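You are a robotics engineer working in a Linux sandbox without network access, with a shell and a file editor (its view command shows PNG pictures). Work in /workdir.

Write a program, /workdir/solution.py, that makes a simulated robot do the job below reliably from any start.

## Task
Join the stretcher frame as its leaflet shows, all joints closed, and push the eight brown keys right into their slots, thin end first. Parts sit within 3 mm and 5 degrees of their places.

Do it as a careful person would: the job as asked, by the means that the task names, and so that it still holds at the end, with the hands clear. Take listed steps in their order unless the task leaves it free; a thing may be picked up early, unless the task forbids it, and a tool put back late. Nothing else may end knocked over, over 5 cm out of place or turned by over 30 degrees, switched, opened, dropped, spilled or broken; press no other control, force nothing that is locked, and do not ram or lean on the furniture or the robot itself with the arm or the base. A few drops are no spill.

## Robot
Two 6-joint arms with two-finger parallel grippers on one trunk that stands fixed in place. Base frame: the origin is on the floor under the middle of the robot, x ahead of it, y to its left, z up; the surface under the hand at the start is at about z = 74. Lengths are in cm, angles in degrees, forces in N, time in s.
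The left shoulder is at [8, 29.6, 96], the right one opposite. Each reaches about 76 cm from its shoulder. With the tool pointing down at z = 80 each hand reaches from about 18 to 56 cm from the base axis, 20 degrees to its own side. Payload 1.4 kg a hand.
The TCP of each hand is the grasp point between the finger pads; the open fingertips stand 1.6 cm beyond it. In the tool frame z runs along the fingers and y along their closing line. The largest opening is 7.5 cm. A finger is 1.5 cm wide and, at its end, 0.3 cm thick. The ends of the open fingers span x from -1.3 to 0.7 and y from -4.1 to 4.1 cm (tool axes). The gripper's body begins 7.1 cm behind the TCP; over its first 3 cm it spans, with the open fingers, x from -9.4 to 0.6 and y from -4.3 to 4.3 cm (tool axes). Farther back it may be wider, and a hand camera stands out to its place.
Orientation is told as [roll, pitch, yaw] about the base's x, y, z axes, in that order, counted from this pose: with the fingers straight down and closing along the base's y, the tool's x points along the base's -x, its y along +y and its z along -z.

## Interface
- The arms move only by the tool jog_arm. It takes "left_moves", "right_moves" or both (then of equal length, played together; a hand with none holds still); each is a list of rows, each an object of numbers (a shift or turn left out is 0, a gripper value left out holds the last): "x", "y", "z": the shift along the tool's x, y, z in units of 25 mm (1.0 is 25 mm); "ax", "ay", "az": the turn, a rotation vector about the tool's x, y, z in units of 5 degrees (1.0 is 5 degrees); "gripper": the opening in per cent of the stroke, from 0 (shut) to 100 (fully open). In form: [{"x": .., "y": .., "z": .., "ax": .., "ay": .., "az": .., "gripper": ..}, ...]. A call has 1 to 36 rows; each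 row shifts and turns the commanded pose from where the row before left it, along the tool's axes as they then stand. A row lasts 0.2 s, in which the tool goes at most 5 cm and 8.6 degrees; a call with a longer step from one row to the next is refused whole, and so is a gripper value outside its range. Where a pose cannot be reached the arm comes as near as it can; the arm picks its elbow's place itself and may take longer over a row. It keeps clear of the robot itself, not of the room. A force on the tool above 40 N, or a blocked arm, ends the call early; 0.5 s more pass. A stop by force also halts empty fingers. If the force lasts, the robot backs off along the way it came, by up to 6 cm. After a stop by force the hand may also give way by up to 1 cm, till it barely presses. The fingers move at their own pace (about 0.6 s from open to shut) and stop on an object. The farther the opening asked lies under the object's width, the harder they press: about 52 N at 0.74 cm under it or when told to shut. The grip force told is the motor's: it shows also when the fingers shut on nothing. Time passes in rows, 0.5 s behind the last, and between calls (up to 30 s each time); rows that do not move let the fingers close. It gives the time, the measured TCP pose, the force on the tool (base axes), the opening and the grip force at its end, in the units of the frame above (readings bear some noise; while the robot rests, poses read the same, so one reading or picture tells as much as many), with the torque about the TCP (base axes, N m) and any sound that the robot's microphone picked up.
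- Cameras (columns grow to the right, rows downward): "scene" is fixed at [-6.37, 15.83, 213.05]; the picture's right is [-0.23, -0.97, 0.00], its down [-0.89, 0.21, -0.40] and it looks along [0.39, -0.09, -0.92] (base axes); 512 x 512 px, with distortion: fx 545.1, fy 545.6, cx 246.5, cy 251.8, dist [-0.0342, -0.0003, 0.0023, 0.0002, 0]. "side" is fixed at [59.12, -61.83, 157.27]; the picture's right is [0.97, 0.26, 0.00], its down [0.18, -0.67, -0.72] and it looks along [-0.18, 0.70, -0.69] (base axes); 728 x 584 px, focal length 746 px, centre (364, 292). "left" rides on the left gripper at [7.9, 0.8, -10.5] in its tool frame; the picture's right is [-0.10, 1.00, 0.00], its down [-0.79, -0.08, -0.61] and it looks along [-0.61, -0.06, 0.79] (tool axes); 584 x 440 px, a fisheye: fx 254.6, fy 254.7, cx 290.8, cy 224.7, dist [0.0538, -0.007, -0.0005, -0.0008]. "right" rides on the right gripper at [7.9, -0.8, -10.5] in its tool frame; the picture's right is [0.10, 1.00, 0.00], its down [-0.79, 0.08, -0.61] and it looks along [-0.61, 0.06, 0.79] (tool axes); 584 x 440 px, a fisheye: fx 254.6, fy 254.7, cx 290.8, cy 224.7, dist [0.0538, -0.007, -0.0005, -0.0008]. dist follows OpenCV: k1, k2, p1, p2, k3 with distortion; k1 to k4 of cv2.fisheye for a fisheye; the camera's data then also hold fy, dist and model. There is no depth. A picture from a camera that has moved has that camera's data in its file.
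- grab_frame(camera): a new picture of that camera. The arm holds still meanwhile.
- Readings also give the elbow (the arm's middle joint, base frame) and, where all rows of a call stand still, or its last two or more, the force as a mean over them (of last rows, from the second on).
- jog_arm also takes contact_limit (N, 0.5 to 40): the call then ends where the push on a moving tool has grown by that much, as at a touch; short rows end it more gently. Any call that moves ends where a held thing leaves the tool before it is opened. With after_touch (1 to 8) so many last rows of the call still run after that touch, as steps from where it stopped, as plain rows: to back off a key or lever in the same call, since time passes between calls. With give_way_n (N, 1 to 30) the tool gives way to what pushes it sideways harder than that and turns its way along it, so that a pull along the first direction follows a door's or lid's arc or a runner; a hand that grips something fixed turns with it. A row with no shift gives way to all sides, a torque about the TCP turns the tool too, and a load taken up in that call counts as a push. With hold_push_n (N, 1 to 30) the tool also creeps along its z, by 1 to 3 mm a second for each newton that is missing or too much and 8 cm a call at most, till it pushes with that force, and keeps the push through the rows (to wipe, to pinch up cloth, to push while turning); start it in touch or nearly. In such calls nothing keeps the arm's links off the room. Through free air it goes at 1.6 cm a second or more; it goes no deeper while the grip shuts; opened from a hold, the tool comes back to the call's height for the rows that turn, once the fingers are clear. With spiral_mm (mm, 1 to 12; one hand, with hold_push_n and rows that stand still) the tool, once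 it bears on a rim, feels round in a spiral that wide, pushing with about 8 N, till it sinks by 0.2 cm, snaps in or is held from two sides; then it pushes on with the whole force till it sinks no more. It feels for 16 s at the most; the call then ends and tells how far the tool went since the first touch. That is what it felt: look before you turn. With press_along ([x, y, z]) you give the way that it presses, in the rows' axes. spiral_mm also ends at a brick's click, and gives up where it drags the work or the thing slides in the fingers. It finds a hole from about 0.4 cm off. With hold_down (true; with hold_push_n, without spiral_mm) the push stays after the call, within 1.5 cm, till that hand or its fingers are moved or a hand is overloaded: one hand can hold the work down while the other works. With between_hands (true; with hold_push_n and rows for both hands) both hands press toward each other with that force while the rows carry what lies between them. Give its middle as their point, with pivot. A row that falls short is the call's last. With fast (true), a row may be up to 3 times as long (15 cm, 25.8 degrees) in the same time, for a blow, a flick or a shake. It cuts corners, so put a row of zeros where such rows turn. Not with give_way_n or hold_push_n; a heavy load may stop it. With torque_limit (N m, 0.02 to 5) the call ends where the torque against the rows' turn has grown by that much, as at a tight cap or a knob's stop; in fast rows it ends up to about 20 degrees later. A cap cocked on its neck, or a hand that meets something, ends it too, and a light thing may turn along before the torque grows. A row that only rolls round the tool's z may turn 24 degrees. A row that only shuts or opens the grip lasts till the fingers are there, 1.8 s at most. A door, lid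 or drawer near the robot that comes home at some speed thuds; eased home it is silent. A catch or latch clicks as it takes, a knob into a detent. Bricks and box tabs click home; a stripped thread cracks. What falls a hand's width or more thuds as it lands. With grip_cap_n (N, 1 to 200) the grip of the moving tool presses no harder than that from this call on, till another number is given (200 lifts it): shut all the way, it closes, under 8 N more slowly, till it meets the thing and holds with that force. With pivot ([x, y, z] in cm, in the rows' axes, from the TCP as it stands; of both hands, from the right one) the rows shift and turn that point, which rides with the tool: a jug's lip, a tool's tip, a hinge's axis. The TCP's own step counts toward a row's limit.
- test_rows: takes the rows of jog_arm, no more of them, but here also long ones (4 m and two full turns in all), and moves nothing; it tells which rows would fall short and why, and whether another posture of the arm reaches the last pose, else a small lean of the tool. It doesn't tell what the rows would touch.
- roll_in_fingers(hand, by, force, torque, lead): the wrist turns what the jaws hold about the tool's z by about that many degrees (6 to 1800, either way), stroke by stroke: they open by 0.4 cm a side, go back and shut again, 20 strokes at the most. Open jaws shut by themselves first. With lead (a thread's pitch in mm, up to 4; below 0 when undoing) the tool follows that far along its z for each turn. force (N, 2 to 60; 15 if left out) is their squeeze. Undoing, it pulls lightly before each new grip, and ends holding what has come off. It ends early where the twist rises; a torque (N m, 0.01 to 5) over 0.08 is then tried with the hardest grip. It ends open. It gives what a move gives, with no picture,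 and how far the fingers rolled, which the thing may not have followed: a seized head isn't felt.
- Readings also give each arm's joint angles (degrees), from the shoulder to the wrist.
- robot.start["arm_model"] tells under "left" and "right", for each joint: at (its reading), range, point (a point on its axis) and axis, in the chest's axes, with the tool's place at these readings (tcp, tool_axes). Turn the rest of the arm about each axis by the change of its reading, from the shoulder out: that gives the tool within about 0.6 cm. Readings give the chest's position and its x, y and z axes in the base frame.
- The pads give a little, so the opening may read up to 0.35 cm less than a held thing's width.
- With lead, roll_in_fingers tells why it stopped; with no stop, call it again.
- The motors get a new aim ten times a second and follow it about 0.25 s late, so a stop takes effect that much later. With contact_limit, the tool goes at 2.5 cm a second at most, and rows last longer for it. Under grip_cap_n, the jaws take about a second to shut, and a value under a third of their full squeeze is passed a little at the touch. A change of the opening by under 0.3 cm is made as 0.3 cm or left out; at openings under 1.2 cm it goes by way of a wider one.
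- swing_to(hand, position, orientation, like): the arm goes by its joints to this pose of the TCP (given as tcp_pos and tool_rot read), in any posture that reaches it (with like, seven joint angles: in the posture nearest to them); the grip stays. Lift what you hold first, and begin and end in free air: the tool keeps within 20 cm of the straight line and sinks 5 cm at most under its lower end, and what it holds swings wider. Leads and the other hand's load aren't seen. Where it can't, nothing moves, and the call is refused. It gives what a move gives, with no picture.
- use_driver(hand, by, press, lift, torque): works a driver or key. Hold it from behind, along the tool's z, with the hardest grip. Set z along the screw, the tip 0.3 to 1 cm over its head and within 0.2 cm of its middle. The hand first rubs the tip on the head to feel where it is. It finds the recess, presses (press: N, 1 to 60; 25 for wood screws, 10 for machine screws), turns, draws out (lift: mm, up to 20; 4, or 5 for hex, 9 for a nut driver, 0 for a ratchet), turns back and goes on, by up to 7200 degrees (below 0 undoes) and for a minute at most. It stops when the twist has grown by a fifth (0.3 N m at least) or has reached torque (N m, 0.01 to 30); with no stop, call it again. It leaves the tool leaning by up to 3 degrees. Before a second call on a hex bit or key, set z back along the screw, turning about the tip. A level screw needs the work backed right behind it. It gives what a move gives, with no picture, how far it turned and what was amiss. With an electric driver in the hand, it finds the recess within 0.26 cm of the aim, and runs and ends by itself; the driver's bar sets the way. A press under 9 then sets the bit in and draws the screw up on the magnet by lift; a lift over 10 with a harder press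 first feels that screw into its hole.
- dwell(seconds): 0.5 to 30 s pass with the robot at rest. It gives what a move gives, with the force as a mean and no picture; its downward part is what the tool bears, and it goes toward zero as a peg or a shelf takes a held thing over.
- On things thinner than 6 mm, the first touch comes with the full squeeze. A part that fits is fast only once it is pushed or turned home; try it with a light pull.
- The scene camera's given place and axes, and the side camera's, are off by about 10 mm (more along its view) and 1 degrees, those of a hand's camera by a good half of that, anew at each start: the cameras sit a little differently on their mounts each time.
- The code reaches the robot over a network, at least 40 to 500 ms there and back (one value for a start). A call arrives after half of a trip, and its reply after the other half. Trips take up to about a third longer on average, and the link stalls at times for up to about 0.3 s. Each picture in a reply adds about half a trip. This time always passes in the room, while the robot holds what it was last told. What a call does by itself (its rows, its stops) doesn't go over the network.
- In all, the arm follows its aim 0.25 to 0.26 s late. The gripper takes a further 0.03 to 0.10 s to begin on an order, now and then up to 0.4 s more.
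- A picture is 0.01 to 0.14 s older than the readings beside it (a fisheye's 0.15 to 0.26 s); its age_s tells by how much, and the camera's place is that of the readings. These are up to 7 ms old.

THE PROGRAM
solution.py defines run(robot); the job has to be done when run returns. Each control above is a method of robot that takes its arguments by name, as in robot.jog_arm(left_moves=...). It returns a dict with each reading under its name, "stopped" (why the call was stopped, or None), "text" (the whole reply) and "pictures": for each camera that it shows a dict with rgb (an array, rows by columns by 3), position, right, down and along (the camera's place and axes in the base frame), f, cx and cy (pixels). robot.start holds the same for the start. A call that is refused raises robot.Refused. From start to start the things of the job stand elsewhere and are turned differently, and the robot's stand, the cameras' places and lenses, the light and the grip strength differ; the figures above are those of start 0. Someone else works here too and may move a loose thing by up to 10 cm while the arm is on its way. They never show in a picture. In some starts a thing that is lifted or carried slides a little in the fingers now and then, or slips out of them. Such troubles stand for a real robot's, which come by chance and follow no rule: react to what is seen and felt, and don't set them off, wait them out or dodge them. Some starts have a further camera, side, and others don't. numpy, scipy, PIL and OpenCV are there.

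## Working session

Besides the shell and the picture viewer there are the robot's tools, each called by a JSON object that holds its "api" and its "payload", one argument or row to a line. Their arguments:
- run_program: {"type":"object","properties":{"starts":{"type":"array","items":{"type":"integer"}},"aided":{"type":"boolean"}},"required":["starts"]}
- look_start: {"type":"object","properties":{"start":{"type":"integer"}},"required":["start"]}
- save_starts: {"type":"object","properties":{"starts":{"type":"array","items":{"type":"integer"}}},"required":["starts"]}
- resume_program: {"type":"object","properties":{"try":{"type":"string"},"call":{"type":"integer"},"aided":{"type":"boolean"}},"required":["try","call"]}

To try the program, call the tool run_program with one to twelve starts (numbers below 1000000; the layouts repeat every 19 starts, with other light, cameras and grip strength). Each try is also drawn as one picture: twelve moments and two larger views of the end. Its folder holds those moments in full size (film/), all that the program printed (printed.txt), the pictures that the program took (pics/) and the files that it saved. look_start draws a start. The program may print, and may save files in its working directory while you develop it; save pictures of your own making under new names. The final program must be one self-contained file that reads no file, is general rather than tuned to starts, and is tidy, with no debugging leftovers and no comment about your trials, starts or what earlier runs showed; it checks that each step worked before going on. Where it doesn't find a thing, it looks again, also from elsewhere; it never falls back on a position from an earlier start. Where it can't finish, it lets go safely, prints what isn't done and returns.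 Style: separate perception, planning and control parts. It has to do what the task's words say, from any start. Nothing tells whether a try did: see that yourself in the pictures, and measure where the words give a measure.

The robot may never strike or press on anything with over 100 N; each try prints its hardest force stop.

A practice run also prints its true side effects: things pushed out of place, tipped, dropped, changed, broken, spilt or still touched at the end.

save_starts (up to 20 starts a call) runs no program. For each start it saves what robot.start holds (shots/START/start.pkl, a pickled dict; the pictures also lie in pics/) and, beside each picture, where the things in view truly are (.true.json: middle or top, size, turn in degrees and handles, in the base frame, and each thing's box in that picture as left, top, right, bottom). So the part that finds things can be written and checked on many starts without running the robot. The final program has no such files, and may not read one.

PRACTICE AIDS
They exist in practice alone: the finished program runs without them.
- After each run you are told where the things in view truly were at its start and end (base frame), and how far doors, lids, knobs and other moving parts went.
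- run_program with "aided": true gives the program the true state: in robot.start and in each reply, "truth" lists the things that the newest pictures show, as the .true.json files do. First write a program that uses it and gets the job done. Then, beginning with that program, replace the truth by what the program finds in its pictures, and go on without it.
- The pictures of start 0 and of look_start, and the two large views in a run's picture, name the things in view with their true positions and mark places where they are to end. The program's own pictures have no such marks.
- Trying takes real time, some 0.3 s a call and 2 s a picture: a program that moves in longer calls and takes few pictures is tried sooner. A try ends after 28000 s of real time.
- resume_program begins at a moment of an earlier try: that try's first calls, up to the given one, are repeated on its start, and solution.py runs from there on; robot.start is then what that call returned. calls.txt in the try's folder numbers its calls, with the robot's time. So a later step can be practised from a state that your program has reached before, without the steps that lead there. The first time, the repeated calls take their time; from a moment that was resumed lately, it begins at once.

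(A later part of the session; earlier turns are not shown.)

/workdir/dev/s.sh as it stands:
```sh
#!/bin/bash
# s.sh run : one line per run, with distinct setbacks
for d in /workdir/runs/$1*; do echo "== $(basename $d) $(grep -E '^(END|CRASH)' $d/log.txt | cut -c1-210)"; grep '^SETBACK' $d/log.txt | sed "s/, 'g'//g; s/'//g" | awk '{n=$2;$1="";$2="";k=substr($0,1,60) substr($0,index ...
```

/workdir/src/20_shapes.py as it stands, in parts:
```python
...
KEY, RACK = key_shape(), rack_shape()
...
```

{"api": "run_program", "payload": {
  "starts": [1,3,5,14,15,16,4,6,7,9,13,8],
  "aided": true
}}

```text
start 1: the program ran to its end; ended at 2209 s after 1449 calls; force stops 0; side effects: none; picture: runs/031_start1/film.png
truly, at the start (base frame, cm): stamped stretcher bar middle [67.3, 9.3, 75.7], turned 89.0 degrees; long stretcher bar middle [45.0, 16.0, 75.7], turned 68.0 degrees; short stretcher bar middle [73.8, 50.9, 75.7], turned -7.0 degrees; short stretcher bar middle [49.1, 55.6, 75.7], turned 87.0 degrees; cross brace middle [50.2, 43.2, 75.7], turned 89.0 degrees; canvas key middle [39.6, -10.9, 75.9], turned 180.0 degrees; canvas key middle [39.6, -18.9, 75.9], turned 180.0 degrees; canvas key middle [44.8, -10.9, 75.9], turned 180.0 degrees; canvas key middle [44.8, -18.9, 75.9], turned 180.0 degrees; canvas key middle [50.0, -10.9, 75.9], turned 180.0 degrees; canvas key middle [50.0, -18.9, 75.9], turned 180.0 degrees; canvas key middle [55.2, -10.9, 75.9], turned 180.0 degrees; canvas key middle [55.2, -18.9, 75.9], turned 180.0 degrees; paint box middle [53.8, -42.0, 75.3], turned -90.0 degrees; yellow small tube middle [54.4, -48.5, 75.4], turned 90.0 degrees; green small tube middle [54.4, -35.4, 75.4], turned -90.0 degrees
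truly, at the end (base frame, cm): stamped stretcher bar middle [56.7, 34.1, 75.7], turned -93.0 degrees; long stretcher bar middle [39.8, 34.8, 75.7], turned 87.0 degrees; short stretcher bar middle [49.1, 52.8, 75.7], turned -93.0 degrees; short stretcher bar middle [47.4, 16.1, 75.7], turned 87.0 degrees; cross brace middle [48.2, 34.4, 75.7], turned 87.0 degrees; canvas key middle [42.1, 47.9, 75.7], turned 85.0 degrees; canvas key middle [45.8, 51.2, 75.7], turned -2.0 degrees; canvas key middle [40.9, 21.5, 75.7], turned 87.0 degrees; canvas key middle [44.3, 17.9, 75.7], turned 176.0 degrees; canvas key middle [54.3, 21.0, 75.7], turned -94.0 degrees; canvas key middle [50.6, 17.6, 75.7], turned 177.0 degrees; canvas key middle [55.6, 47.3, 75.7], turned -93.0 degrees; canvas key middle [52.1, 51.0, 75.7], turned -3.0 degrees; dipper cup middle [39.0, 61.5, 75.7], turned 90.0 degrees; dipper cup middle [47.0, 61.5, 75.7], turned 90.0 degrees; head rail middle [39.0, 73.5, 74.6], turned -90.0 degrees

start 3: the program ran to its end; ended at 83 s after 21 calls; force stops 0; side effects: none; picture: runs/031_start3/film.png
truly, at the start (base frame, cm): stamped stretcher bar middle [54.6, 14.2, 75.7], turned -89.0 degrees; long stretcher bar middle [25.6, 5.6, 75.7], turned 88.0 degrees; short stretcher bar middle [39.2, 13.3, 75.7], turned 83.0 degrees; short stretcher bar middle [34.6, 39.1, 75.7], turned -111.0 degrees; cross brace middle [55.2, 39.6, 75.7], turned -93.0 degrees; canvas key middle [36.1, -10.6, 75.9], turned 177.0 degrees; canvas key middle [35.7, -18.6, 75.9], turned 177.0 degrees; canvas key middle [41.3, -10.9, 75.9], turned 177.0 degrees; canvas key middle [40.9, -18.9, 75.9], turned 177.0 degrees; canvas key middle [46.5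, -11.2, 75.9], turned 177.0 degrees; canvas key middle [46.1, -19.2, 75.9], turned 177.0 degrees; canvas key middle [51.7, -11.5, 75.9], turned 177.0 degrees; canvas key middle [51.3, -19.5, 75.9], turned 177.0 degrees; paint box middle [43.8, -47.0, 75.3], turned -90.0 degrees; green small tube middle [44.4, -40.4, 75.4], turned -90.0 degrees; yellow small tube middle [44.4, -53.6, 75.4], turned 90.0 degrees
truly, at the end (base frame, cm): stamped stretcher bar middle [54.6, 14.2, 75.7], turned -89.0 degrees; long stretcher bar middle [25.6, 5.6, 75.7], turned 88.0 degrees; short stretcher bar middle [39.2, 13.3, 75.7], turned 83.0 degrees; short stretcher bar middle [34.6, 39.1, 75.7], turned -111.0 degrees; cross brace middle [55.2, 39.6, 75.7], turned -93.0 degrees; canvas key middle [36.1, -10.6, 75.9], turned 177.0 degrees; canvas key middle [35.7, -18.6, 75.9], turned 177.0 degrees; canvas key middle [41.3, -10.9, 75.9], turned 177.0 degrees; canvas key middle [40.9, -18.9, 75.9], turned 177.0 degrees; canvas key middle [46.5, -11.2, 75.9], turned 177.0 degrees; canvas key middle [46.1, -19.2, 75.9], turned 177.0 degrees; canvas key middle [51.7, -11.5, 75.9], turned 177.0 degrees; canvas key middle [51.3, -19.5, 75.9], turned 177.0 degrees; dipper cup middle [29.0, 56.5, 75.7], turned 90.0 degrees; dipper cup middle [37.0, 56.5, 75.7], turned 90.0 degrees; star knob middle [36.5, 65.0, 74.7], turned 90.0 degrees
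Stopped: a part lies out of reach
Not done: the frame is not joined, and the keys are not in.

start 5: the program ran to its end; ended at 2224 s after 1486 calls; force stops 0; side effects: none; picture: runs/031_start5/film.png
truly, at the start (base frame, cm): stamped stretcher bar middle [69.1, -4.3, 75.7], turned 99.0 degrees; long stretcher bar middle [30.4, -2.4, 75.7], turned 88.0 degrees; short stretcher bar middle [54.7, 20.3, 75.7], turned 92.0 degrees; short stretcher bar middle [44.7, 30.9, 75.7], turned 92.0 degrees; cross brace middle [52.6, 3.3, 75.7], turned 142.0 degrees; canvas key middle [40.7, -23.6, 75.9], turned -156.0 degrees; canvas key middle [44.0, -30.9, 75.9], turned -156.0 degrees; canvas key middle [45.5, -21.5, 75.9], turned -156.0 degrees; canvas key middle [48.7, -28.8, 75.9], turned -156.0 degrees; canvas key middle [50.3, -19.4, 75.9], turned -156.0 degrees; canvas key middle [53.5, -26.7, 75.9], turned -156.0 degrees; canvas key middle [55.0, -17.3, 75.9], turned -156.0 degrees; canvas key middle [58.2, -24.6, 75.9], turned -156.0 degrees; green small tube middle [49.4, -55.4, 75.4], turned -90.0 degrees; paint box middle [48.8, -62.0, 75.3], turned -90.0 degrees; yellow small tube middle [49.4, -68.6, 75.4], turned 90.0 degrees
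truly, at the end (base frame, cm): stamped stretcher bar middle [52.9, 16.9, 75.7], turned -89.0 degrees; long stretcher bar middle [36.1, 16.5, 75.7], turned 91.0 degrees; short stretcher bar middle [44.2, 35.1, 75.7], turned -89.0 degrees; short stretcher bar middle [44.8, -1.7, 75.7], turned 91.0 degrees; cross brace middle [44.5, 16.7, 75.7], turned 91.0 degrees; canvas key middle [37.6, 29.8, 75.7], turned 91.0 degrees; canvas key middle [47.4, 33.5, 75.7], turned 1.0 degrees; canvas key middle [38.0, 3.4, 75.7], turned 91.0 degrees; canvas key middle [41.0, 33.3, 75.7], turned 2.0 degrees; canvas key middle [51.4, 3.6, 75.7], turned -89.0 degrees; canvas key middle [41.6, 0.0, 75.7], turned -180.0 degrees; canvas key middle [51.0, 30.0, 75.7], turned -88.0 degrees; canvas key middle [48.0, 0.1, 75.7], turned -179.0 degrees; head rail middle [34.0, 53.5, 74.6], turned -90.0 degrees; dipper cup middle [34.0, 41.5, 75.7], turned 90.0 degrees; star knob middle [41.5, 50.0, 74.7], turned 90.0 degrees

start 14: the program ran to its end; ended at 1783 s after 1079 calls; force stops 0; side effects: none; picture: runs/031_start14/film.png
truly, at the start (base frame, cm): stamped stretcher bar middle [62.6, 10.1, 75.7], turned -92.0 degrees; long stretcher bar middle [31.0, 9.9, 75.7], turned 92.0 degrees; short stretcher bar middle [47.4, -0.1, 75.7], turned 63.0 degrees; short stretcher bar middle [45.4, 30.0, 75.7], turned 121.0 degrees; cross brace middle [48.4, 19.1, 75.7], turned -100.0 degrees; canvas key middle [39.8, -18.7, 75.9], turned -174.0 degrees; canvas key middle [40.7, -26.7, 75.9], turned -174.0 degrees; canvas key middle [45.0, -18.2, 75.9], turned -174.0 degrees; canvas key middle [45.9, -26.1, 75.9], turned -174.0 degrees; canvas key middle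 [50.2, -17.6, 75.9], turned -174.0 degrees; canvas key middle [51.1, -25.5, 75.9], turned -174.0 degrees; canvas key middle [55.3, -17.0, 75.9], turned -174.0 degrees; canvas key middle [56.2, -24.9, 75.9], turned -174.0 degrees; key rest middle [48.1, -22.3, 74.8], turned -84.0 degrees; green small tube middle [49.4, -45.4, 75.4], turned -90.0 degrees; black small tube middle [54.6, -45.4, 75.4], turned -90.0 degrees
truly, at the end (base frame, cm): stamped stretcher bar middle [50.3, 22.6, 75.7], turned -89.0 degrees; long stretcher bar middle [33.4, 22.4, 75.7], turned 91.0 degrees; short stretcher bar middle [42.0, 4.1, 75.7], turned 91.0 degrees; short stretcher bar middle [41.7, 40.9, 75.7], turned -89.0 degrees; cross brace middle [41.8, 22.5, 75.7], turned -89.0 degrees; canvas key middle [35.3, 9.3, 75.7], turned 91.0 degrees; canvas key middle [38.5, 39.2, 75.7], turned 2.0 degrees; canvas key middle [35.0, 35.7, 75.7], turned 90.0 degrees; canvas key middle [38.8, 5.8, 75.7], turned 179.0 degrees; canvas key middle [48.5, 35.8, 75.7], turned -90.0 degrees; canvas key middle [45.2, 5.9, 75.7], turned -179.0 degrees; canvas key middle [48.8, 9.4, 75.7], turned -91.0 degrees; canvas key middle [44.9, 39.3, 75.7], turned 0.0 degrees; dipper cup middle [34.0, 51.5, 75.7], turned 90.0 degrees; head rail middle [34.0, 63.5, 74.6], turned -90.0 degrees; dipper cup middle [42.0, 51.5, 75.7], turned 90.0 degrees

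start 15: the program ran to its end; ended at 2021 s after 1208 calls; force stops 0; side effects: none; picture: runs/031_start15/film.png
truly, at the start (base frame, cm): stamped stretcher bar middle [64.7, 14.9, 75.7], turned -91.0 degrees; long stretcher bar middle [59.1, 28.1, 75.7], turned 92.0 degrees; short stretcher bar middle [38.5, 28.9, 75.7], turned -15.0 degrees; short stretcher bar middle [48.5, 27.9, 75.7], turned 166.0 degrees; cross brace middle [72.9, 24.8, 75.7], turned -177.0 degrees; canvas key middle [38.5, -9.6, 75.9], turned -177.0 degrees; canvas key middle [39.0, -17.5, 75.9], turned -177.0 degrees; canvas key middle [43.7, -9.3, 75.9], turned -177.0 degrees; canvas key middle [44.1, -17.3, 75.9], turned -177.0 degrees; canvas key middle [48.9, -9.0, 75.9], turned -177.0 degrees; canvas key middle [49.3, -17.0, 75.9], turned -177.0 degrees; canvas key middle [54.1, -8.8, 75.9], turned -177.0 degrees; canvas key middle [54.5, -16.8, 75.9], turned -177.0 degrees; key rest middle [46.6, -13.6, 74.8], turned -87.0 degrees; dipper cup middle [39.0, 61.5, 75.7], turned 90.0 degrees; dipper cup middle [47.0, 61.5, 75.7], turned 90.0 degrees
truly, at the end (base frame, cm): stamped stretcher bar middle [55.7, 32.7, 75.7], turned -94.0 degrees; long stretcher bar middle [38.9, 34.0, 75.7], turned 86.0 degrees; short stretcher bar middle [48.7, 51.7, 75.7], turned -95.0 degrees; short stretcher bar middle [46.0, 15.0, 75.7], turned 86.0 degrees; cross brace middle [47.4, 33.4, 75.7], turned -94.0 degrees; canvas key middle [41.5, 47.1, 75.7], turned 86.0 degrees; canvas key middle [51.7, 49.8, 75.7], turned -5.0 degrees; canvas key middle [39.7, 20.7, 75.7], turned 86.0 degrees; canvas key middle [43.0, 17.0, 75.7], turned 175.0 degrees; canvas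 key middle [53.1, 19.7, 75.7], turned -94.0 degrees; canvas key middle [49.3, 16.6, 75.7], turned 176.0 degrees; canvas key middle [55.0, 46.0, 75.7], turned -94.0 degrees; canvas key middle [45.4, 50.3, 75.7], turned -3.0 degrees; dipper cup middle [39.0, 61.5, 75.7], turned 90.0 degrees; dipper cup middle [47.0, 61.5, 75.7], turned 90.0 degrees; head rail middle [39.0, 73.5, 74.6], turned -90.0 degrees

start 16: the program ran to its end; ended at 2567 s after 1612 calls; force stops 0; side effects: none; picture: runs/031_start16/film.png
truly, at the start (base frame, cm): stamped stretcher bar middle [70.5, -4.1, 75.7], turned -92.0 degrees; long stretcher bar middle [43.0, -5.2, 75.7], turned -93.0 degrees; short stretcher bar middle [56.1, 21.3, 75.7], turned -161.0 degrees; short stretcher bar middle [54.5, -11.9, 75.7], turned -24.0 degrees; cross brace middle [71.7, 24.3, 75.7], turned -109.0 degrees; canvas key middle [43.4, -30.9, 75.9], turned 178.0 degrees; canvas key middle [43.2, -38.9, 75.9], turned 178.0 degrees; canvas key middle [48.6, -31.0, 75.9], turned 178.0 degrees; canvas key middle [48.4, -39.0, 75.9], turned 178.0 degrees; canvas key middle [53.8, -31.2, 75.9], turned 178.0 degrees; canvas key middle [53.6, -39.2, 75.9], turned 178.0 degrees; canvas key middle [59.0, -31.4, 75.9], turned 178.0 degrees; canvas key middle [58.8, -39.4, 75.9], turned 178.0 degrees; key rest middle [51.1, -35.5, 74.8], turned -92.0 degrees; green small tube middle [54.4, -55.4, 75.4], turned -90.0 degrees; black small tube middle [59.6, -55.4, 75.4], turned -90.0 degrees
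truly, at the end (base frame, cm): stamped stretcher bar middle [66.4, -0.8, 75.7], turned -76.0 degrees; long stretcher bar middle [50.0, -4.8, 75.7], turned 104.0 degrees; short stretcher bar middle [53.8, 15.1, 75.7], turned -76.0 degrees; short stretcher bar middle [62.6, -20.7, 75.7], turned 104.0 degrees; cross brace middle [58.2, -2.8, 75.7], turned -76.0 degrees; canvas key middle [40.6, -29.8, 74.6], turned 154.0 degrees; canvas key middle [42.4, -39.9, 75.5], turned -177.0 degrees; canvas key middle [48.5, 8.5, 75.7], turned 104.0 degrees; canvas key middle [48.3, -41.6, 75.9], turned -180.0 degrees; canvas key middle [53.2, -29.6, 74.6], turned 176.0 degrees; canvas key middle [54.0, -40.0, 75.7], turned -174.0 degrees; canvas key middle [59.0, -33.4, 75.9], turned -173.0 degrees; canvas key middle [59.4, -41.3, 75.9], turned -172.0 degrees; head rail middle [39.0, 53.5, 74.6], turned -90.0 degrees; dipper cup middle [39.0, 41.5, 75.7], turned 90.0 degrees; star knob middle [46.5, 50.0, 74.7], turned 90.0 degrees
Stopped: dev stop
Not done: 7 of the keys are not right in.

start 4: the program ran to its end; ended at 2008 s after 1104 calls; force stops 0; side effects: none; picture: runs/031_start4/film.png
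truly, at the start (base frame, cm): stamped stretcher bar middle [62.2, 9.4, 75.7], turned -90.0 degrees; long stretcher bar middle [30.7, 12.2, 75.7], turned 89.0 degrees; short stretcher bar middle [38.9, 43.3, 75.7], turned -110.0 degrees; short stretcher bar middle [59.9, 43.5, 75.7], turned 18.0 degrees; cross brace middle [45.5, 16.6, 75.7], turned -25.0 degrees; canvas key middle [38.3, -7.8, 75.9], turned -175.0 degrees; canvas key middle [39.0, -15.8, 75.9], turned -175.0 degrees; canvas key middle [43.5, -7.4, 75.9], turned -175.0 degrees; canvas key middle [44.1, -15.4, 75.9], turned -175.0 degrees; canvas key middle [48.7, -7.0, 75.9], turned -175.0 degrees; canvas key middle [49.3, -15.0, 75.9], turned -175.0 degrees; canvas key middle [53.9, -6.6, 75.9], turned -175.0 degrees; canvas key middle [54.5, -14.6, 75.9], turned -175.0 degrees; key rest middle [46.4, -11.6, 74.8], turned -85.0 degrees; green small tube middle [49.4, -35.4, 75.4], turned -90.0 degrees; black small tube middle [54.6, -35.4, 75.4], turned -90.0 degrees
truly, at the end (base frame, cm): stamped stretcher bar middle [51.1, 23.1, 75.7], turned -89.0 degrees; long stretcher bar middle [34.3, 22.9, 75.7], turned 91.0 degrees; short stretcher bar middle [42.4, 41.4, 75.7], turned -89.0 degrees; short stretcher bar middle [42.9, 4.6, 75.7], turned 91.0 degrees; cross brace middle [42.7, 23.0, 75.7], turned -89.0 degrees; canvas key middle [36.2, 9.8, 75.7], turned 90.0 degrees; canvas key middle [39.3, 39.6, 75.7], turned 1.0 degrees; canvas key middle [35.9, 36.1, 75.7], turned 90.0 degrees; canvas key middle [39.7, 6.2, 75.7], turned -180.0 degrees; canvas key middle [49.5, 9.9, 75.7], turned -89.0 degrees; canvas key middle [46.0, 6.4, 75.7], turned -179.0 degrees; canvas key middle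 [49.1, 36.3, 75.7], turned -89.0 degrees; canvas key middle [45.6, 39.7, 75.7], turned 1.0 degrees; dipper cup middle [34.0, 61.5, 75.7], turned 90.0 degrees; dipper cup middle [42.0, 61.5, 75.7], turned 90.0 degrees; head rail middle [34.0, 73.5, 74.6], turned -90.0 degrees

start 6: the program ran to its end; ended at 1706 s after 1083 calls; force stops 0; side effects: none; picture: runs/031_start6/film.png
truly, at the start (base frame, cm): stamped stretcher bar middle [66.9, 24.5, 75.7], turned 98.0 degrees; long stretcher bar middle [33.9, 18.3, 75.7], turned 89.0 degrees; short stretcher bar middle [53.2, 30.2, 75.7], turned -28.0 degrees; short stretcher bar middle [37.5, 44.5, 75.7], turned 76.0 degrees; cross brace middle [45.4, 10.9, 75.7], turned -52.0 degrees; canvas key middle [35.9, -13.0, 75.9], turned -159.0 degrees; canvas key middle [38.7, -20.5, 75.9], turned -159.0 degrees; canvas key middle [40.8, -11.2, 75.9], turned -159.0 degrees; canvas key middle [43.6, -18.7, 75.9], turned -159.0 degrees; canvas key middle [45.6, -9.4, 75.9], turned -159.0 degrees; canvas key middle [48.4, -16.8, 75.9], turned -159.0 degrees; canvas key middle [50.5, -7.5, 75.9], turned -159.0 degrees; canvas key middle [53.3, -15.0, 75.9], turned -159.0 degrees; green small tube middle [49.4, -40.4, 75.4], turned -90.0 degrees; paint box middle [48.8, -47.0, 75.3], turned -90.0 degrees; yellow small tube middle [49.4, -53.6, 75.4], turned 90.0 degrees
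truly, at the end (base frame, cm): stamped stretcher bar middle [54.7, 27.5, 75.7], turned -89.0 degrees; long stretcher bar middle [37.9, 27.0, 75.7], turned 91.0 degrees; short stretcher bar middle [45.9, 45.6, 75.7], turned -88.0 degrees; short stretcher bar middle [46.7, 8.8, 75.7], turned 92.0 degrees; cross brace middle [46.3, 27.2, 75.7], turned 92.0 degrees; canvas key middle [39.3, 40.3, 75.7], turned 91.0 degrees; canvas key middle [49.1, 44.0, 75.7], turned 1.0 degrees; canvas key middle [39.9, 13.9, 75.7], turned 91.0 degrees; canvas key middle [42.8, 43.7, 75.7], turned 5.0 degrees; canvas key middle [53.3, 14.2, 75.7], turned -89.0 degrees; canvas key middle [43.5, 10.4, 75.7], turned 180.0 degrees; canvas key middle [52.7, 40.6, 75.7], turned -89.0 degrees; canvas key middle [49.8, 10.6, 75.7], turned -178.0 degrees; dipper cup middle [34.0, 56.5, 75.7], turned 90.0 degrees; head rail middle [34.0, 68.5, 74.6], turned -90.0 degrees; dipper cup middle [42.0, 56.5, 75.7], turned 90.0 degrees

start 7: the program ran to its end; ended at 2012 s after 1161 calls; force stops 0; side effects: none; picture: runs/031_start7/film.png
truly, at the start (base frame, cm): stamped stretcher bar middle [64.6, -0.4, 75.7], turned 100.0 degrees; long stretcher bar middle [31.4, 14.6, 75.7], turned 93.0 degrees; short stretcher bar middle [39.6, 47.5, 75.7], turned 125.0 degrees; short stretcher bar middle [52.6, 12.4, 75.7], turned -25.0 degrees; cross brace middle [59.8, 40.8, 75.7], turned -109.0 degrees; canvas key middle [38.2, -10.6, 75.9], turned 180.0 degrees; canvas key middle [38.2, -18.6, 75.9], turned 180.0 degrees; canvas key middle [43.4, -10.6, 75.9], turned 180.0 degrees; canvas key middle [43.4, -18.6, 75.9], turned 180.0 degrees; canvas key middle [48.6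, -10.7, 75.9], turned 180.0 degrees; canvas key middle [48.6, -18.7, 75.9], turned 180.0 degrees; canvas key middle [53.8, -10.7, 75.9], turned 180.0 degrees; canvas key middle [53.8, -18.7, 75.9], turned 180.0 degrees; key rest middle [46.0, -15.1, 74.8], turned -90.0 degrees; green small tube middle [49.4, -35.4, 75.4], turned -90.0 degrees; black small tube middle [54.6, -35.4, 75.4], turned -90.0 degrees
truly, at the end (base frame, cm): stamped stretcher bar middle [51.9, 30.6, 75.7], turned -90.0 degrees; long stretcher bar middle [35.1, 30.5, 75.7], turned 90.0 degrees; short stretcher bar middle [43.4, 49.0, 75.7], turned -90.0 degrees; short stretcher bar middle [43.6, 12.2, 75.7], turned 90.0 degrees; cross brace middle [43.5, 30.6, 75.7], turned -90.0 degrees; canvas key middle [36.9, 17.3, 75.7], turned 90.0 degrees; canvas key middle [40.4, 13.9, 75.7], turned 175.0 degrees; canvas key middle [36.7, 43.7, 75.7], turned 90.0 degrees; canvas key middle [46.6, 47.3, 75.7], turned 2.0 degrees; canvas key middle [50.1, 43.8, 75.7], turned -89.0 degrees; canvas key middle [46.8, 14.0, 75.7], turned 180.0 degrees; canvas key middle [50.3, 17.4, 75.7], turned -90.0 degrees; canvas key middle [40.2, 47.2, 75.7], turned 2.0 degrees; dipper cup middle [34.0, 61.5, 75.7], turned 90.0 degrees; dipper cup middle [42.0, 61.5, 75.7], turned 90.0 degrees; head rail middle [34.0, 73.5, 74.6], turned -90.0 degrees

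start 9: the program ran to its end; ended at 2619 s after 1621 calls; force stops 0; side effects: none; picture: runs/031_start9/film.png
truly, at the start (base frame, cm): stamped stretcher bar middle [64.3, 7.3, 75.7], turned 91.0 degrees; long stretcher bar middle [31.5, 17.7, 75.7], turned 93.0 degrees; short stretcher bar middle [47.3, 15.2, 75.7], turned 73.0 degrees; short stretcher bar middle [43.2, 47.9, 75.7], turned 102.0 degrees; cross brace middle [57.3, 39.1, 75.7], turned 76.0 degrees; canvas key middle [33.5, -15.4, 75.9], turned -174.0 degrees; canvas key middle [34.3, -23.3, 75.9], turned -174.0 degrees; canvas key middle [38.7, -14.8, 75.9], turned -174.0 degrees; canvas key middle [39.5, -22.8, 75.9], turned -174.0 degrees; canvas key middle [43.9, -14.3, 75.9], turned -174.0 degrees; canvas key middle [44.7, -22.3, 75.9], turned -174.0 degrees; canvas key middle [49.0, -13.8, 75.9], turned -174.0 degrees; canvas key middle [49.9, -21.7, 75.9], turned -174.0 degrees; key rest middle [41.7, -19.0, 74.8], turned -84.0 degrees; green small tube middle [49.4, -40.4, 75.4], turned -90.0 degrees; black small tube middle [54.6, -40.4, 75.4], turned -90.0 degrees
truly, at the end (base frame, cm): stamped stretcher bar middle [56.1, 25.3, 75.7], turned -90.0 degrees; long stretcher bar middle [38.6, 25.8, 75.7], turned 90.0 degrees; short stretcher bar middle [47.3, 7.1, 75.7], turned 88.0 degrees; short stretcher bar middle [47.6, 43.9, 75.7], turned -92.0 degrees; cross brace middle [47.4, 25.5, 75.7], turned -92.0 degrees; canvas key middle [40.3, 38.9, 75.7], turned 90.0 degrees; canvas key middle [50.6, 41.5, 75.6], turned -8.0 degrees; canvas key middle [40.3, 12.6, 75.7], turned 89.0 degrees; canvas key middle [44.4, 42.3, 75.7], turned 0.0 degrees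; canvas key middle [54.4, 12.1, 75.7], turned -90.0 degrees; canvas key middle [44.2, 8.9, 75.7], turned 178.0 degrees; canvas key middle [54.5, 38.5, 75.7], turned -90.0 degrees; canvas key middle [50.5, 8.7, 75.7], turned 179.0 degrees; dipper cup middle [34.0, 56.5, 75.7], turned 90.0 degrees; dipper cup middle [42.0, 56.5, 75.7], turned 90.0 degrees; head rail middle [34.0, 68.5, 74.6], turned -90.0 degrees
Stopped: dev stop
Not done: a joint is not closed.
Not done: 1 of the keys are not right in.

start 13: the program ran to its end; ended at 2187 s after 1519 calls; force stops 0; side effects: none; picture: runs/031_start13/film.png
truly, at the start (base frame, cm): stamped stretcher bar middle [67.3, -15.2, 75.7], turned 90.0 degrees; long stretcher bar middle [35.2, -0.3, 75.7], turned 90.0 degrees; short stretcher bar middle [50.1, 33.5, 75.7], turned -10.0 degrees; short stretcher bar middle [45.3, -0.6, 75.7], turned 30.0 degrees; cross brace middle [63.2, 32.3, 75.7], turned 8.0 degrees; canvas key middle [44.4, -23.0, 75.9], turned 176.0 degrees; canvas key middle [43.9, -31.0, 75.9], turned 176.0 degrees; canvas key middle [49.6, -23.4, 75.9], turned 176.0 degrees; canvas key middle [49.1, -31.4, 75.9], turned 176.0 degrees; canvas key middle [54.8, -23.8, 75.9], turned 176.0 degrees; canvas key middle [54.2, -31.8, 75.9], turned 176.0 degrees; canvas key middle [60.0, -24.1, 75.9], turned 176.0 degrees; canvas key middle [59.4, -32.1, 75.9], turned 176.0 degrees; dipper cup middle [39.0, 46.5, 75.7], turned 90.0 degrees; dipper cup middle [47.0, 46.5, 75.7], turned 90.0 degrees; head rail middle [39.0, 58.5, 74.6], turned -90.0 degrees
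truly, at the end (base frame, cm): stamped stretcher bar middle [61.2, 3.9, 75.7], turned -92.0 degrees; long stretcher bar middle [44.3, 4.4, 75.7], turned 88.0 degrees; short stretcher bar middle [53.4, 22.6, 75.7], turned -92.0 degrees; short stretcher bar middle [52.3, -14.2, 75.7], turned 88.0 degrees; cross brace middle [52.8, 4.2, 75.7], turned 88.0 degrees; canvas key middle [45.7, -8.8, 75.7], turned 89.0 degrees; canvas key middle [50.1, 21.0, 75.7], turned -1.0 degrees; canvas key middle [46.4, 17.6, 75.7], turned 88.0 degrees; canvas key middle [49.1, -12.4, 75.7], turned 178.0 degrees; canvas key middle [59.9, 17.2, 75.7], turned -92.0 degrees; canvas key middle [55.5, -12.6, 75.7], turned 179.0 degrees; canvas key middle [59.1, -9.2, 75.7], turned -92.0 degrees; canvas key middle [60.9, -34.0, 75.2], turned 174.0 degrees; dipper cup middle [39.0, 46.5, 75.7], turned 90.0 degrees; head rail middle [39.0, 58.5, 74.6], turned -90.0 degrees; star knob middle [46.5, 55.0, 74.7], turned 90.0 degrees
Not done: 1 of the keys are not right in.

start 8: the program ran to its end; ended at 2069 s after 1419 calls; force stops 0; side effects: none; picture: runs/031_start8/film.png
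truly, at the start (base frame, cm): stamped stretcher bar middle [67.5, -0.3, 75.7], turned -73.0 degrees; long stretcher bar middle [35.0, 3.0, 75.7], turned 91.0 degrees; short stretcher bar middle [48.1, 29.3, 75.7], turned 157.0 degrees; short stretcher bar middle [49.3, 8.8, 75.7], turned 31.0 degrees; cross brace middle [65.0, 30.5, 75.7], turned 22.0 degrees; canvas key middle [43.7, -25.1, 75.9], turned 180.0 degrees; canvas key middle [43.7, -33.1, 75.9], turned -180.0 degrees; canvas key middle [48.9, -25.1, 75.9], turned 180.0 degrees; canvas key middle [48.9, -33.1, 75.9], turned -180.0 degrees; canvas key middle [54.1, -25.1, 75.9], turned 180.0 degrees; canvas key middle [54.1, -33.1, 75.9], turned -180.0 degrees; canvas key middle [59.3, -25.1, 75.9], turned 180.0 degrees; canvas key middle [59.3, -33.1, 75.9], turned -180.0 degrees; dipper cup middle [39.0, 46.5, 75.7], turned 90.0 degrees; dipper cup middle [47.0, 46.5, 75.7], turned 90.0 degrees; head rail middle [39.0, 58.5, 74.6], turned -90.0 degrees
truly, at the end (base frame, cm): stamped stretcher bar middle [63.3, 0.5, 75.7], turned -92.0 degrees; long stretcher bar middle [46.4, 1.1, 75.7], turned 88.0 degrees; short stretcher bar middle [55.5, 19.2, 75.7], turned -92.0 degrees; short stretcher bar middle [54.3, -17.6, 75.7], turned 88.0 degrees; cross brace middle [54.9, 0.8, 75.7], turned 88.0 degrees; canvas key middle [48.7, 14.2, 75.7], turned 88.0 degrees; canvas key middle [52.3, 17.6, 75.7], turned -1.0 degrees; canvas key middle [47.8, -12.2, 75.7], turned 86.0 degrees; canvas key middle [51.2, -15.7, 75.7], turned 177.0 degrees; canvas key middle [62.0, 13.7, 75.7], turned -91.0 degrees; canvas key middle [57.6, -15.9, 75.7], turned 178.0 degrees; canvas key middle [61.1, -12.6, 75.7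], turned -92.0 degrees; canvas key middle [58.6, 17.4, 75.7], turned -3.0 degrees; dipper cup middle [39.0, 46.5, 75.7], turned 90.0 degrees; head rail middle [39.0, 58.5, 74.6], turned -90.0 degrees; star knob middle [46.5, 55.0, 74.7], turned 90.0 degrees
```

```bash
cd /workdir; dev/s.sh 031 | cut -c1-190; cat > dev/p.sh <<'E'
#!/bin/bash
# p.sh run : presses in brief
for d in /workdir/runs/$1*; do echo -n "$(basename $d):"; awk '/^  press/{printf " P(%s)",substr($2,1,1)} /^  square_up/{printf " sq"} / RACK /{s=$0;sub(/.* RACK /,"",s);sub(/ gap /,"\/",s);gsub(/0\./,".",s);printf " %s",s} /^  enter/{printf " K"} END{print ""}' $d/log.txt; done
E
chmod +x dev/p.sh; dev/p.sh 031 | cut -c1-420
```

```text
== 031_start1 END 1448 s4[-0.05  0.07  0.12] s5[-0.05  0.04  0.21] b3[-0.1   0.05  0.11] L1[-0.08  0.14 -0.02] keys 2.41 2.50 2.41 2.38 2.41 2.40 2.39 2.40 2081s cpu 140
   1x @ 173:  the part has moved [<genexpr>, join, bring, take, hover][<genexpr>, join, bring, take, hover]
   1x @ 199:  the part has slid in the fingers [<genexpr>, join, bring, [<genexpr>, join, bring, lift, look_at_load]
   2x @ 397 484:  a tenon does not go in [<genexpr>, join, slide, slide][<genexpr>, join, slide, slide]
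   2x @ 1126 1219:  a key does not go in [<genexpr>, key_up, bring, <lambda>, [<genexpr>, key_up, bring, <lambda>, enter]
== 031_start13 END 1518 s4[ 0.04  0.06 -0.04] s5[ 0.    0.07 -0.15] b3[ 0.02 -0.   -0.21] L2[ 0.02  0.16 -0.03] keys 2.39 2.44 2.42 2.40 2.41 2.42 2.43 2146s cpu 165
   3x @ 400 521 634:  a tenon does not go in [<genexpr>, join, slide, slide][<genexpr>, join, slide, slide]
== 031_start14 END 1078 s3[0.01 0.11 0.06] s5[-0.01  0.11 -0.03] b4[-0.05  0.09 -0.14] L1[-0.03  0.17 -0.01] keys 2.50 2.48 2.41 2.39 2.40 2.41 2.38 2.43 1683s cpu 106
   1x @ 546:  the part has moved [<genexpr>, key_up, bring, take, hover][<genexpr>, key_up, bring, take, hover]
== 031_start15 END 1207 s3[ 0.05  0.07 -0.34] s5[-0.03  0.04 -0.09] b4[-0.    0.03 -0.15] L2[0.08 0.16 0.05] keys 2.39 2.47 2.40 2.39 2.42 2.41 2.37 2.41 1911s cpu 132
   1x @ 69:  the bar lies on another face [<genexpr>, join, bring, take[<genexpr>, join, bring, take, feel_side]
   1x @ 89:  the part has moved [<genexpr>, right_bars, bring, take, ho[<genexpr>, right_bars, bring, take, hover]
   1x @ 257:  the part has moved [<genexpr>, join, bring, take, hover][<genexpr>, join, bring, take, hover]
   1x @ 847:  a key does not go in [<genexpr>, key_up, bring, <lambda>, [<genexpr>, key_up, bring, <lambda>, enter]
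== 031_start16 END 1611 s3[-0.01  0.04  0.11] s4[0.02 0.07 0.09] b5[0.03 0.02 0.27] L2[0.01 0.1  0.05] keys 2.39 2365s cpu 168
   4x @ 347 485 651 803:  a tenon does not go in [<genexpr>, join, slide, slide][<genexpr>, join, slide, slide]
   2x @ 1194 1236:  the fingers are blocked [<genexpr>, key_up, bring, drag, d[<genexpr>, key_up, bring, drag, descend]
== 031_start3 END 20 S1(52.4,15.3,92)f5.4 L2(23.5,6.4,-92)f4.0 s3(32.1,40.0,159)f2.0 b4(52.7,40.7,-2)f0.0 s5(37.1,14.2,-6)f2.0 90s cpu 26
   41x @ 20 20 20 20:  a part lies out of reach [<genexpr>, join, bring, pull_for[<genexpr>, join, bring, pull_for]
== 031_start4 END 1103 s4[-0.05  0.03 -0.04] s5[0.01 0.06 0.23] b3[-0.02  0.06  0.03] L1[-0.02  0.08  0.03] keys 2.31 2.38 2.41 2.37 2.40 2.42 2.39 2.41 1851s cpu 107
   1x @ 120:  the part has moved [<genexpr>, join, slide, slide, take, h[<genexpr>, join, slide, slide, take, hover]
== 031_start5 END 1485 s4[-0.07  0.02  0.27] s5[-0.03  0.07  0.3 ] b3[-0.03  0.04  0.43] L2[-0.09  0.1   0.09] keys 2.36 2.44 2.40 2.40 2.41 2.42 2.42 2.41 2202s cpu 136
   2x @ 405 510:  a tenon does not go in [<genexpr>, join, slide, slide][<genexpr>, join, slide, slide]
   1x @ 720:  the part has moved [<genexpr>, key_up, bring, take, hover][<genexpr>, key_up, bring, take, hover]
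   1x @ 892:  stopped in row 2 (left hand): the held thing left the tool[<genexpr>, key_up, bring, <lambda>, enter, descend, steer, nudge, play, send]
== 031_start6 END 1082 s3[-0.19  0.06  0.2 ] s5[-0.07  0.05  0.27] b4[-0.15  0.09  0.2 ] L1[-0.08  0.15  0.05] keys 2.55 2.51 2.39 2.40 2.41 2.41 2.41 2.41 1698s cpu 110
== 031_start7 END 1160 s3[-0.06  0.1   0.15] s4[-0.12  0.11 -0.09] b5[-0.09  0.09 -0.03] L1[-0.1   0.15 -0.04] keys 2.55 2.39 2.40 2.39 2.37 2.38 2.37 2.39 1912s cpu 118
   1x @ 512:  the part has moved [<genexpr>, key_up, bring, take, hover][<genexpr>, key_up, bring, take, hover]
   1x @ 802:  the part is not between the fingers [<genexpr>, key_up, br[<genexpr>, key_up, bring, take, check_grip]
== 031_start8 END 1418 s4[-0.01  0.03 -0.14] s5[0.01 0.04 0.09] b3[ 0.    0.06 -0.33] L1[ 0.02  0.15 -0.  ] keys 2.47 2.36 2.39 2.32 2.41 2.44 2.40 2.41 2042s cpu 140
   1x @ 417:  a tenon does not go in [<genexpr>, join, slide, slide][<genexpr>, join, slide, slide]
   1x @ 969:  the arm would be stretched [<genexpr>, key_up, bring, <lam[<genexpr>, key_up, bring, <lambda>, enter, steer, nudge, play]
   1x @ 1186:  stopped in row 5 (right hand): the held thing left the too[<genexpr>, key_up, bring, lift, move, play, send]
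== 031_start9 END 1620 s3[ 0.2   0.47 -1.65] s5[ 0.25  0.19 -1.49] b4[ 0.17  0.32 -1.53] L2[ 0.45  0.77 -0.04] keys 2.51 2.34 2.41 2.39 2.41 2.41 2.40 1.71 2462s cpu 138
   5x @ 356 466 543 647:  a tenon does not go in [<genexpr>, join, slide, slide][<genexpr>, join, slide, slide]
   1x @ 1475:  a key does not go in [<genexpr>, key_up, bring, <lambda>, [<genexpr>, key_up, bring, <lambda>, enter]
031_start1: -.07/2.15 -.06/1.42 .01/.26 -.07/.38 sq -.31/.29 -.12/.22 -.09/.26 .01/.21 K K P(S) sq -.05/.36 K K K K K K K K P(S) sq -.02/.41 P(S) sq -.04/.29 P(S) sq -.03/.26
031_start13: .01/2.32 .08/.69 -.03/.23 sq -.09/.17 -.09/.21 -.13/.20 -.07/.25 P(L) sq .02/.24 K K K K K K P(L) sq -.24/.35 -.29/.23 .08/.29 K P(L) sq -.25/.23 -.19/.33 -.01/.30
031_start14: -.44/2.15 -.45/.67 -.34/.26 -.22/.22 sq .01/.19 P(S) sq .01/.26 P(S) sq .08/.21 K K K K K K K K K P(S) sq -.21/.57 .03/.24
031_start15: .36/2.24 .38/.66 .11/.20 -.01/.16 sq -.03/.15 P(S) sq -.06/.28 P(S) sq -.11/.30 -.09/.26 .05/.21 K K K K K K K P(S) sq -.19/.36 -.19/.31 .19/.56 .18/.57 .17/.58 K K P(L) sq -.00/.20
031_start16: -.09/1.96 -.08/.77 -.05/.23 -.06/.23 sq -.02/.18 K
031_start3:
031_start4: -.16/1.90 -.16/.70 -.17/.20 -.21/.20 sq -.01/.14 K K K K K K P(S) sq .03/.40 K K P(S) sq .37/.25 -.23/.37 -.21/.31 -.06/.27 P(L) sq -.00/.15 P(L) sq -.10/.31 .00/.30 P(S) sq .13/.19 .06/.14
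031_start5: -.21/1.81 -.17/1.41 -.11/1.64 -.10/1.88 sq -.25/1.07 -.16/1.25 -.21/1.27 -.02/1.29 P(S) sq .01/.71 .14/.25 .17/.26 .15/.24 -.21/.37 P(S) sq -.07/.22 K K K K P(S) sq .29/1.91 .19/.99 -.06/.32 K K K K K K P(S) sq .13/.51 -.05/.49 P(S) sq -.08/.45 P(S) sq -.12/.34 -.05/.23
031_start6: -.06/2.34 -.14/2.45 sq -.23/.34 -.09/.11 -.04/.17 K K K K K K P(S) sq .03/.28 K K P(S) sq -.03/.53 P(S) sq -.05/.31 P(S) sq .04/.24
031_start7: .41/1.85 .41/.64 .46/.28 .46/.30 sq -.01/.17 K K K K K K P(S) sq -.17/.31 .06/.36 K K P(S) sq -.16/.58 .21/.63 .17/.62 .14/.59 -.03/.56 P(L) sq -.08/.19 -.07/.21 P(L) sq -.05/.21 P(S) sq -.07/.28
031_start8: -.46/1.61 -.52/.61 -.50/.28 -.50/.27 sq -.03/.13 K K K P(L) sq .05/.59 .01/.53 K K K K P(L) sq -.42/.27 -.23/.26 -.11/.19 .25/.24 .12/.26 K K P(L) sq -.11/.13 -.08/.13 P(L) sq -.12/.18 -.13/.20 -.18/.21 .02/.19 P(L) sq -.05/.20 P(L) sq -.31/.22 -.17/.29 .29/.33 .06/.22
031_start9: -.53/1.67 -.53/.45 -.54/.21 -.54/.24 sq -.13/.12 -.01/.13 K K K K K K K K Kawk: cmd. line:1: warning: escape sequence `\/' treated as plain `/'
awk: cmd. line:1: warning: escape sequence `\/' treated as plain `/'
awk: cmd. line:1: warning: escape sequence `\/' treated as plain `/'
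awk: cmd. line:1: warning: escape sequence `\/' treated as plain `/'
awk: cmd. line:1: warning: escape sequence `\/' treated as plain `/'
awk: cmd. line:1: warning: escape sequence `\/' treated as plain `/'
awk: cmd. line:1: warning: escape sequence `\/' treated as plain `/'
awk: cmd. line:1: warning: escape sequence `\/' treated as plain `/'
awk: cmd. line:1: warning: escape sequence `\/' treated as plain `/'
awk: cmd. line:1: warning: escape sequence `\/' treated as plain `/'
awk: cmd. line:1: warning: escape sequence `\/' treated as plain `/'
awk: cmd. line:1: warning: escape sequence `\/' treated as plain `/'
```

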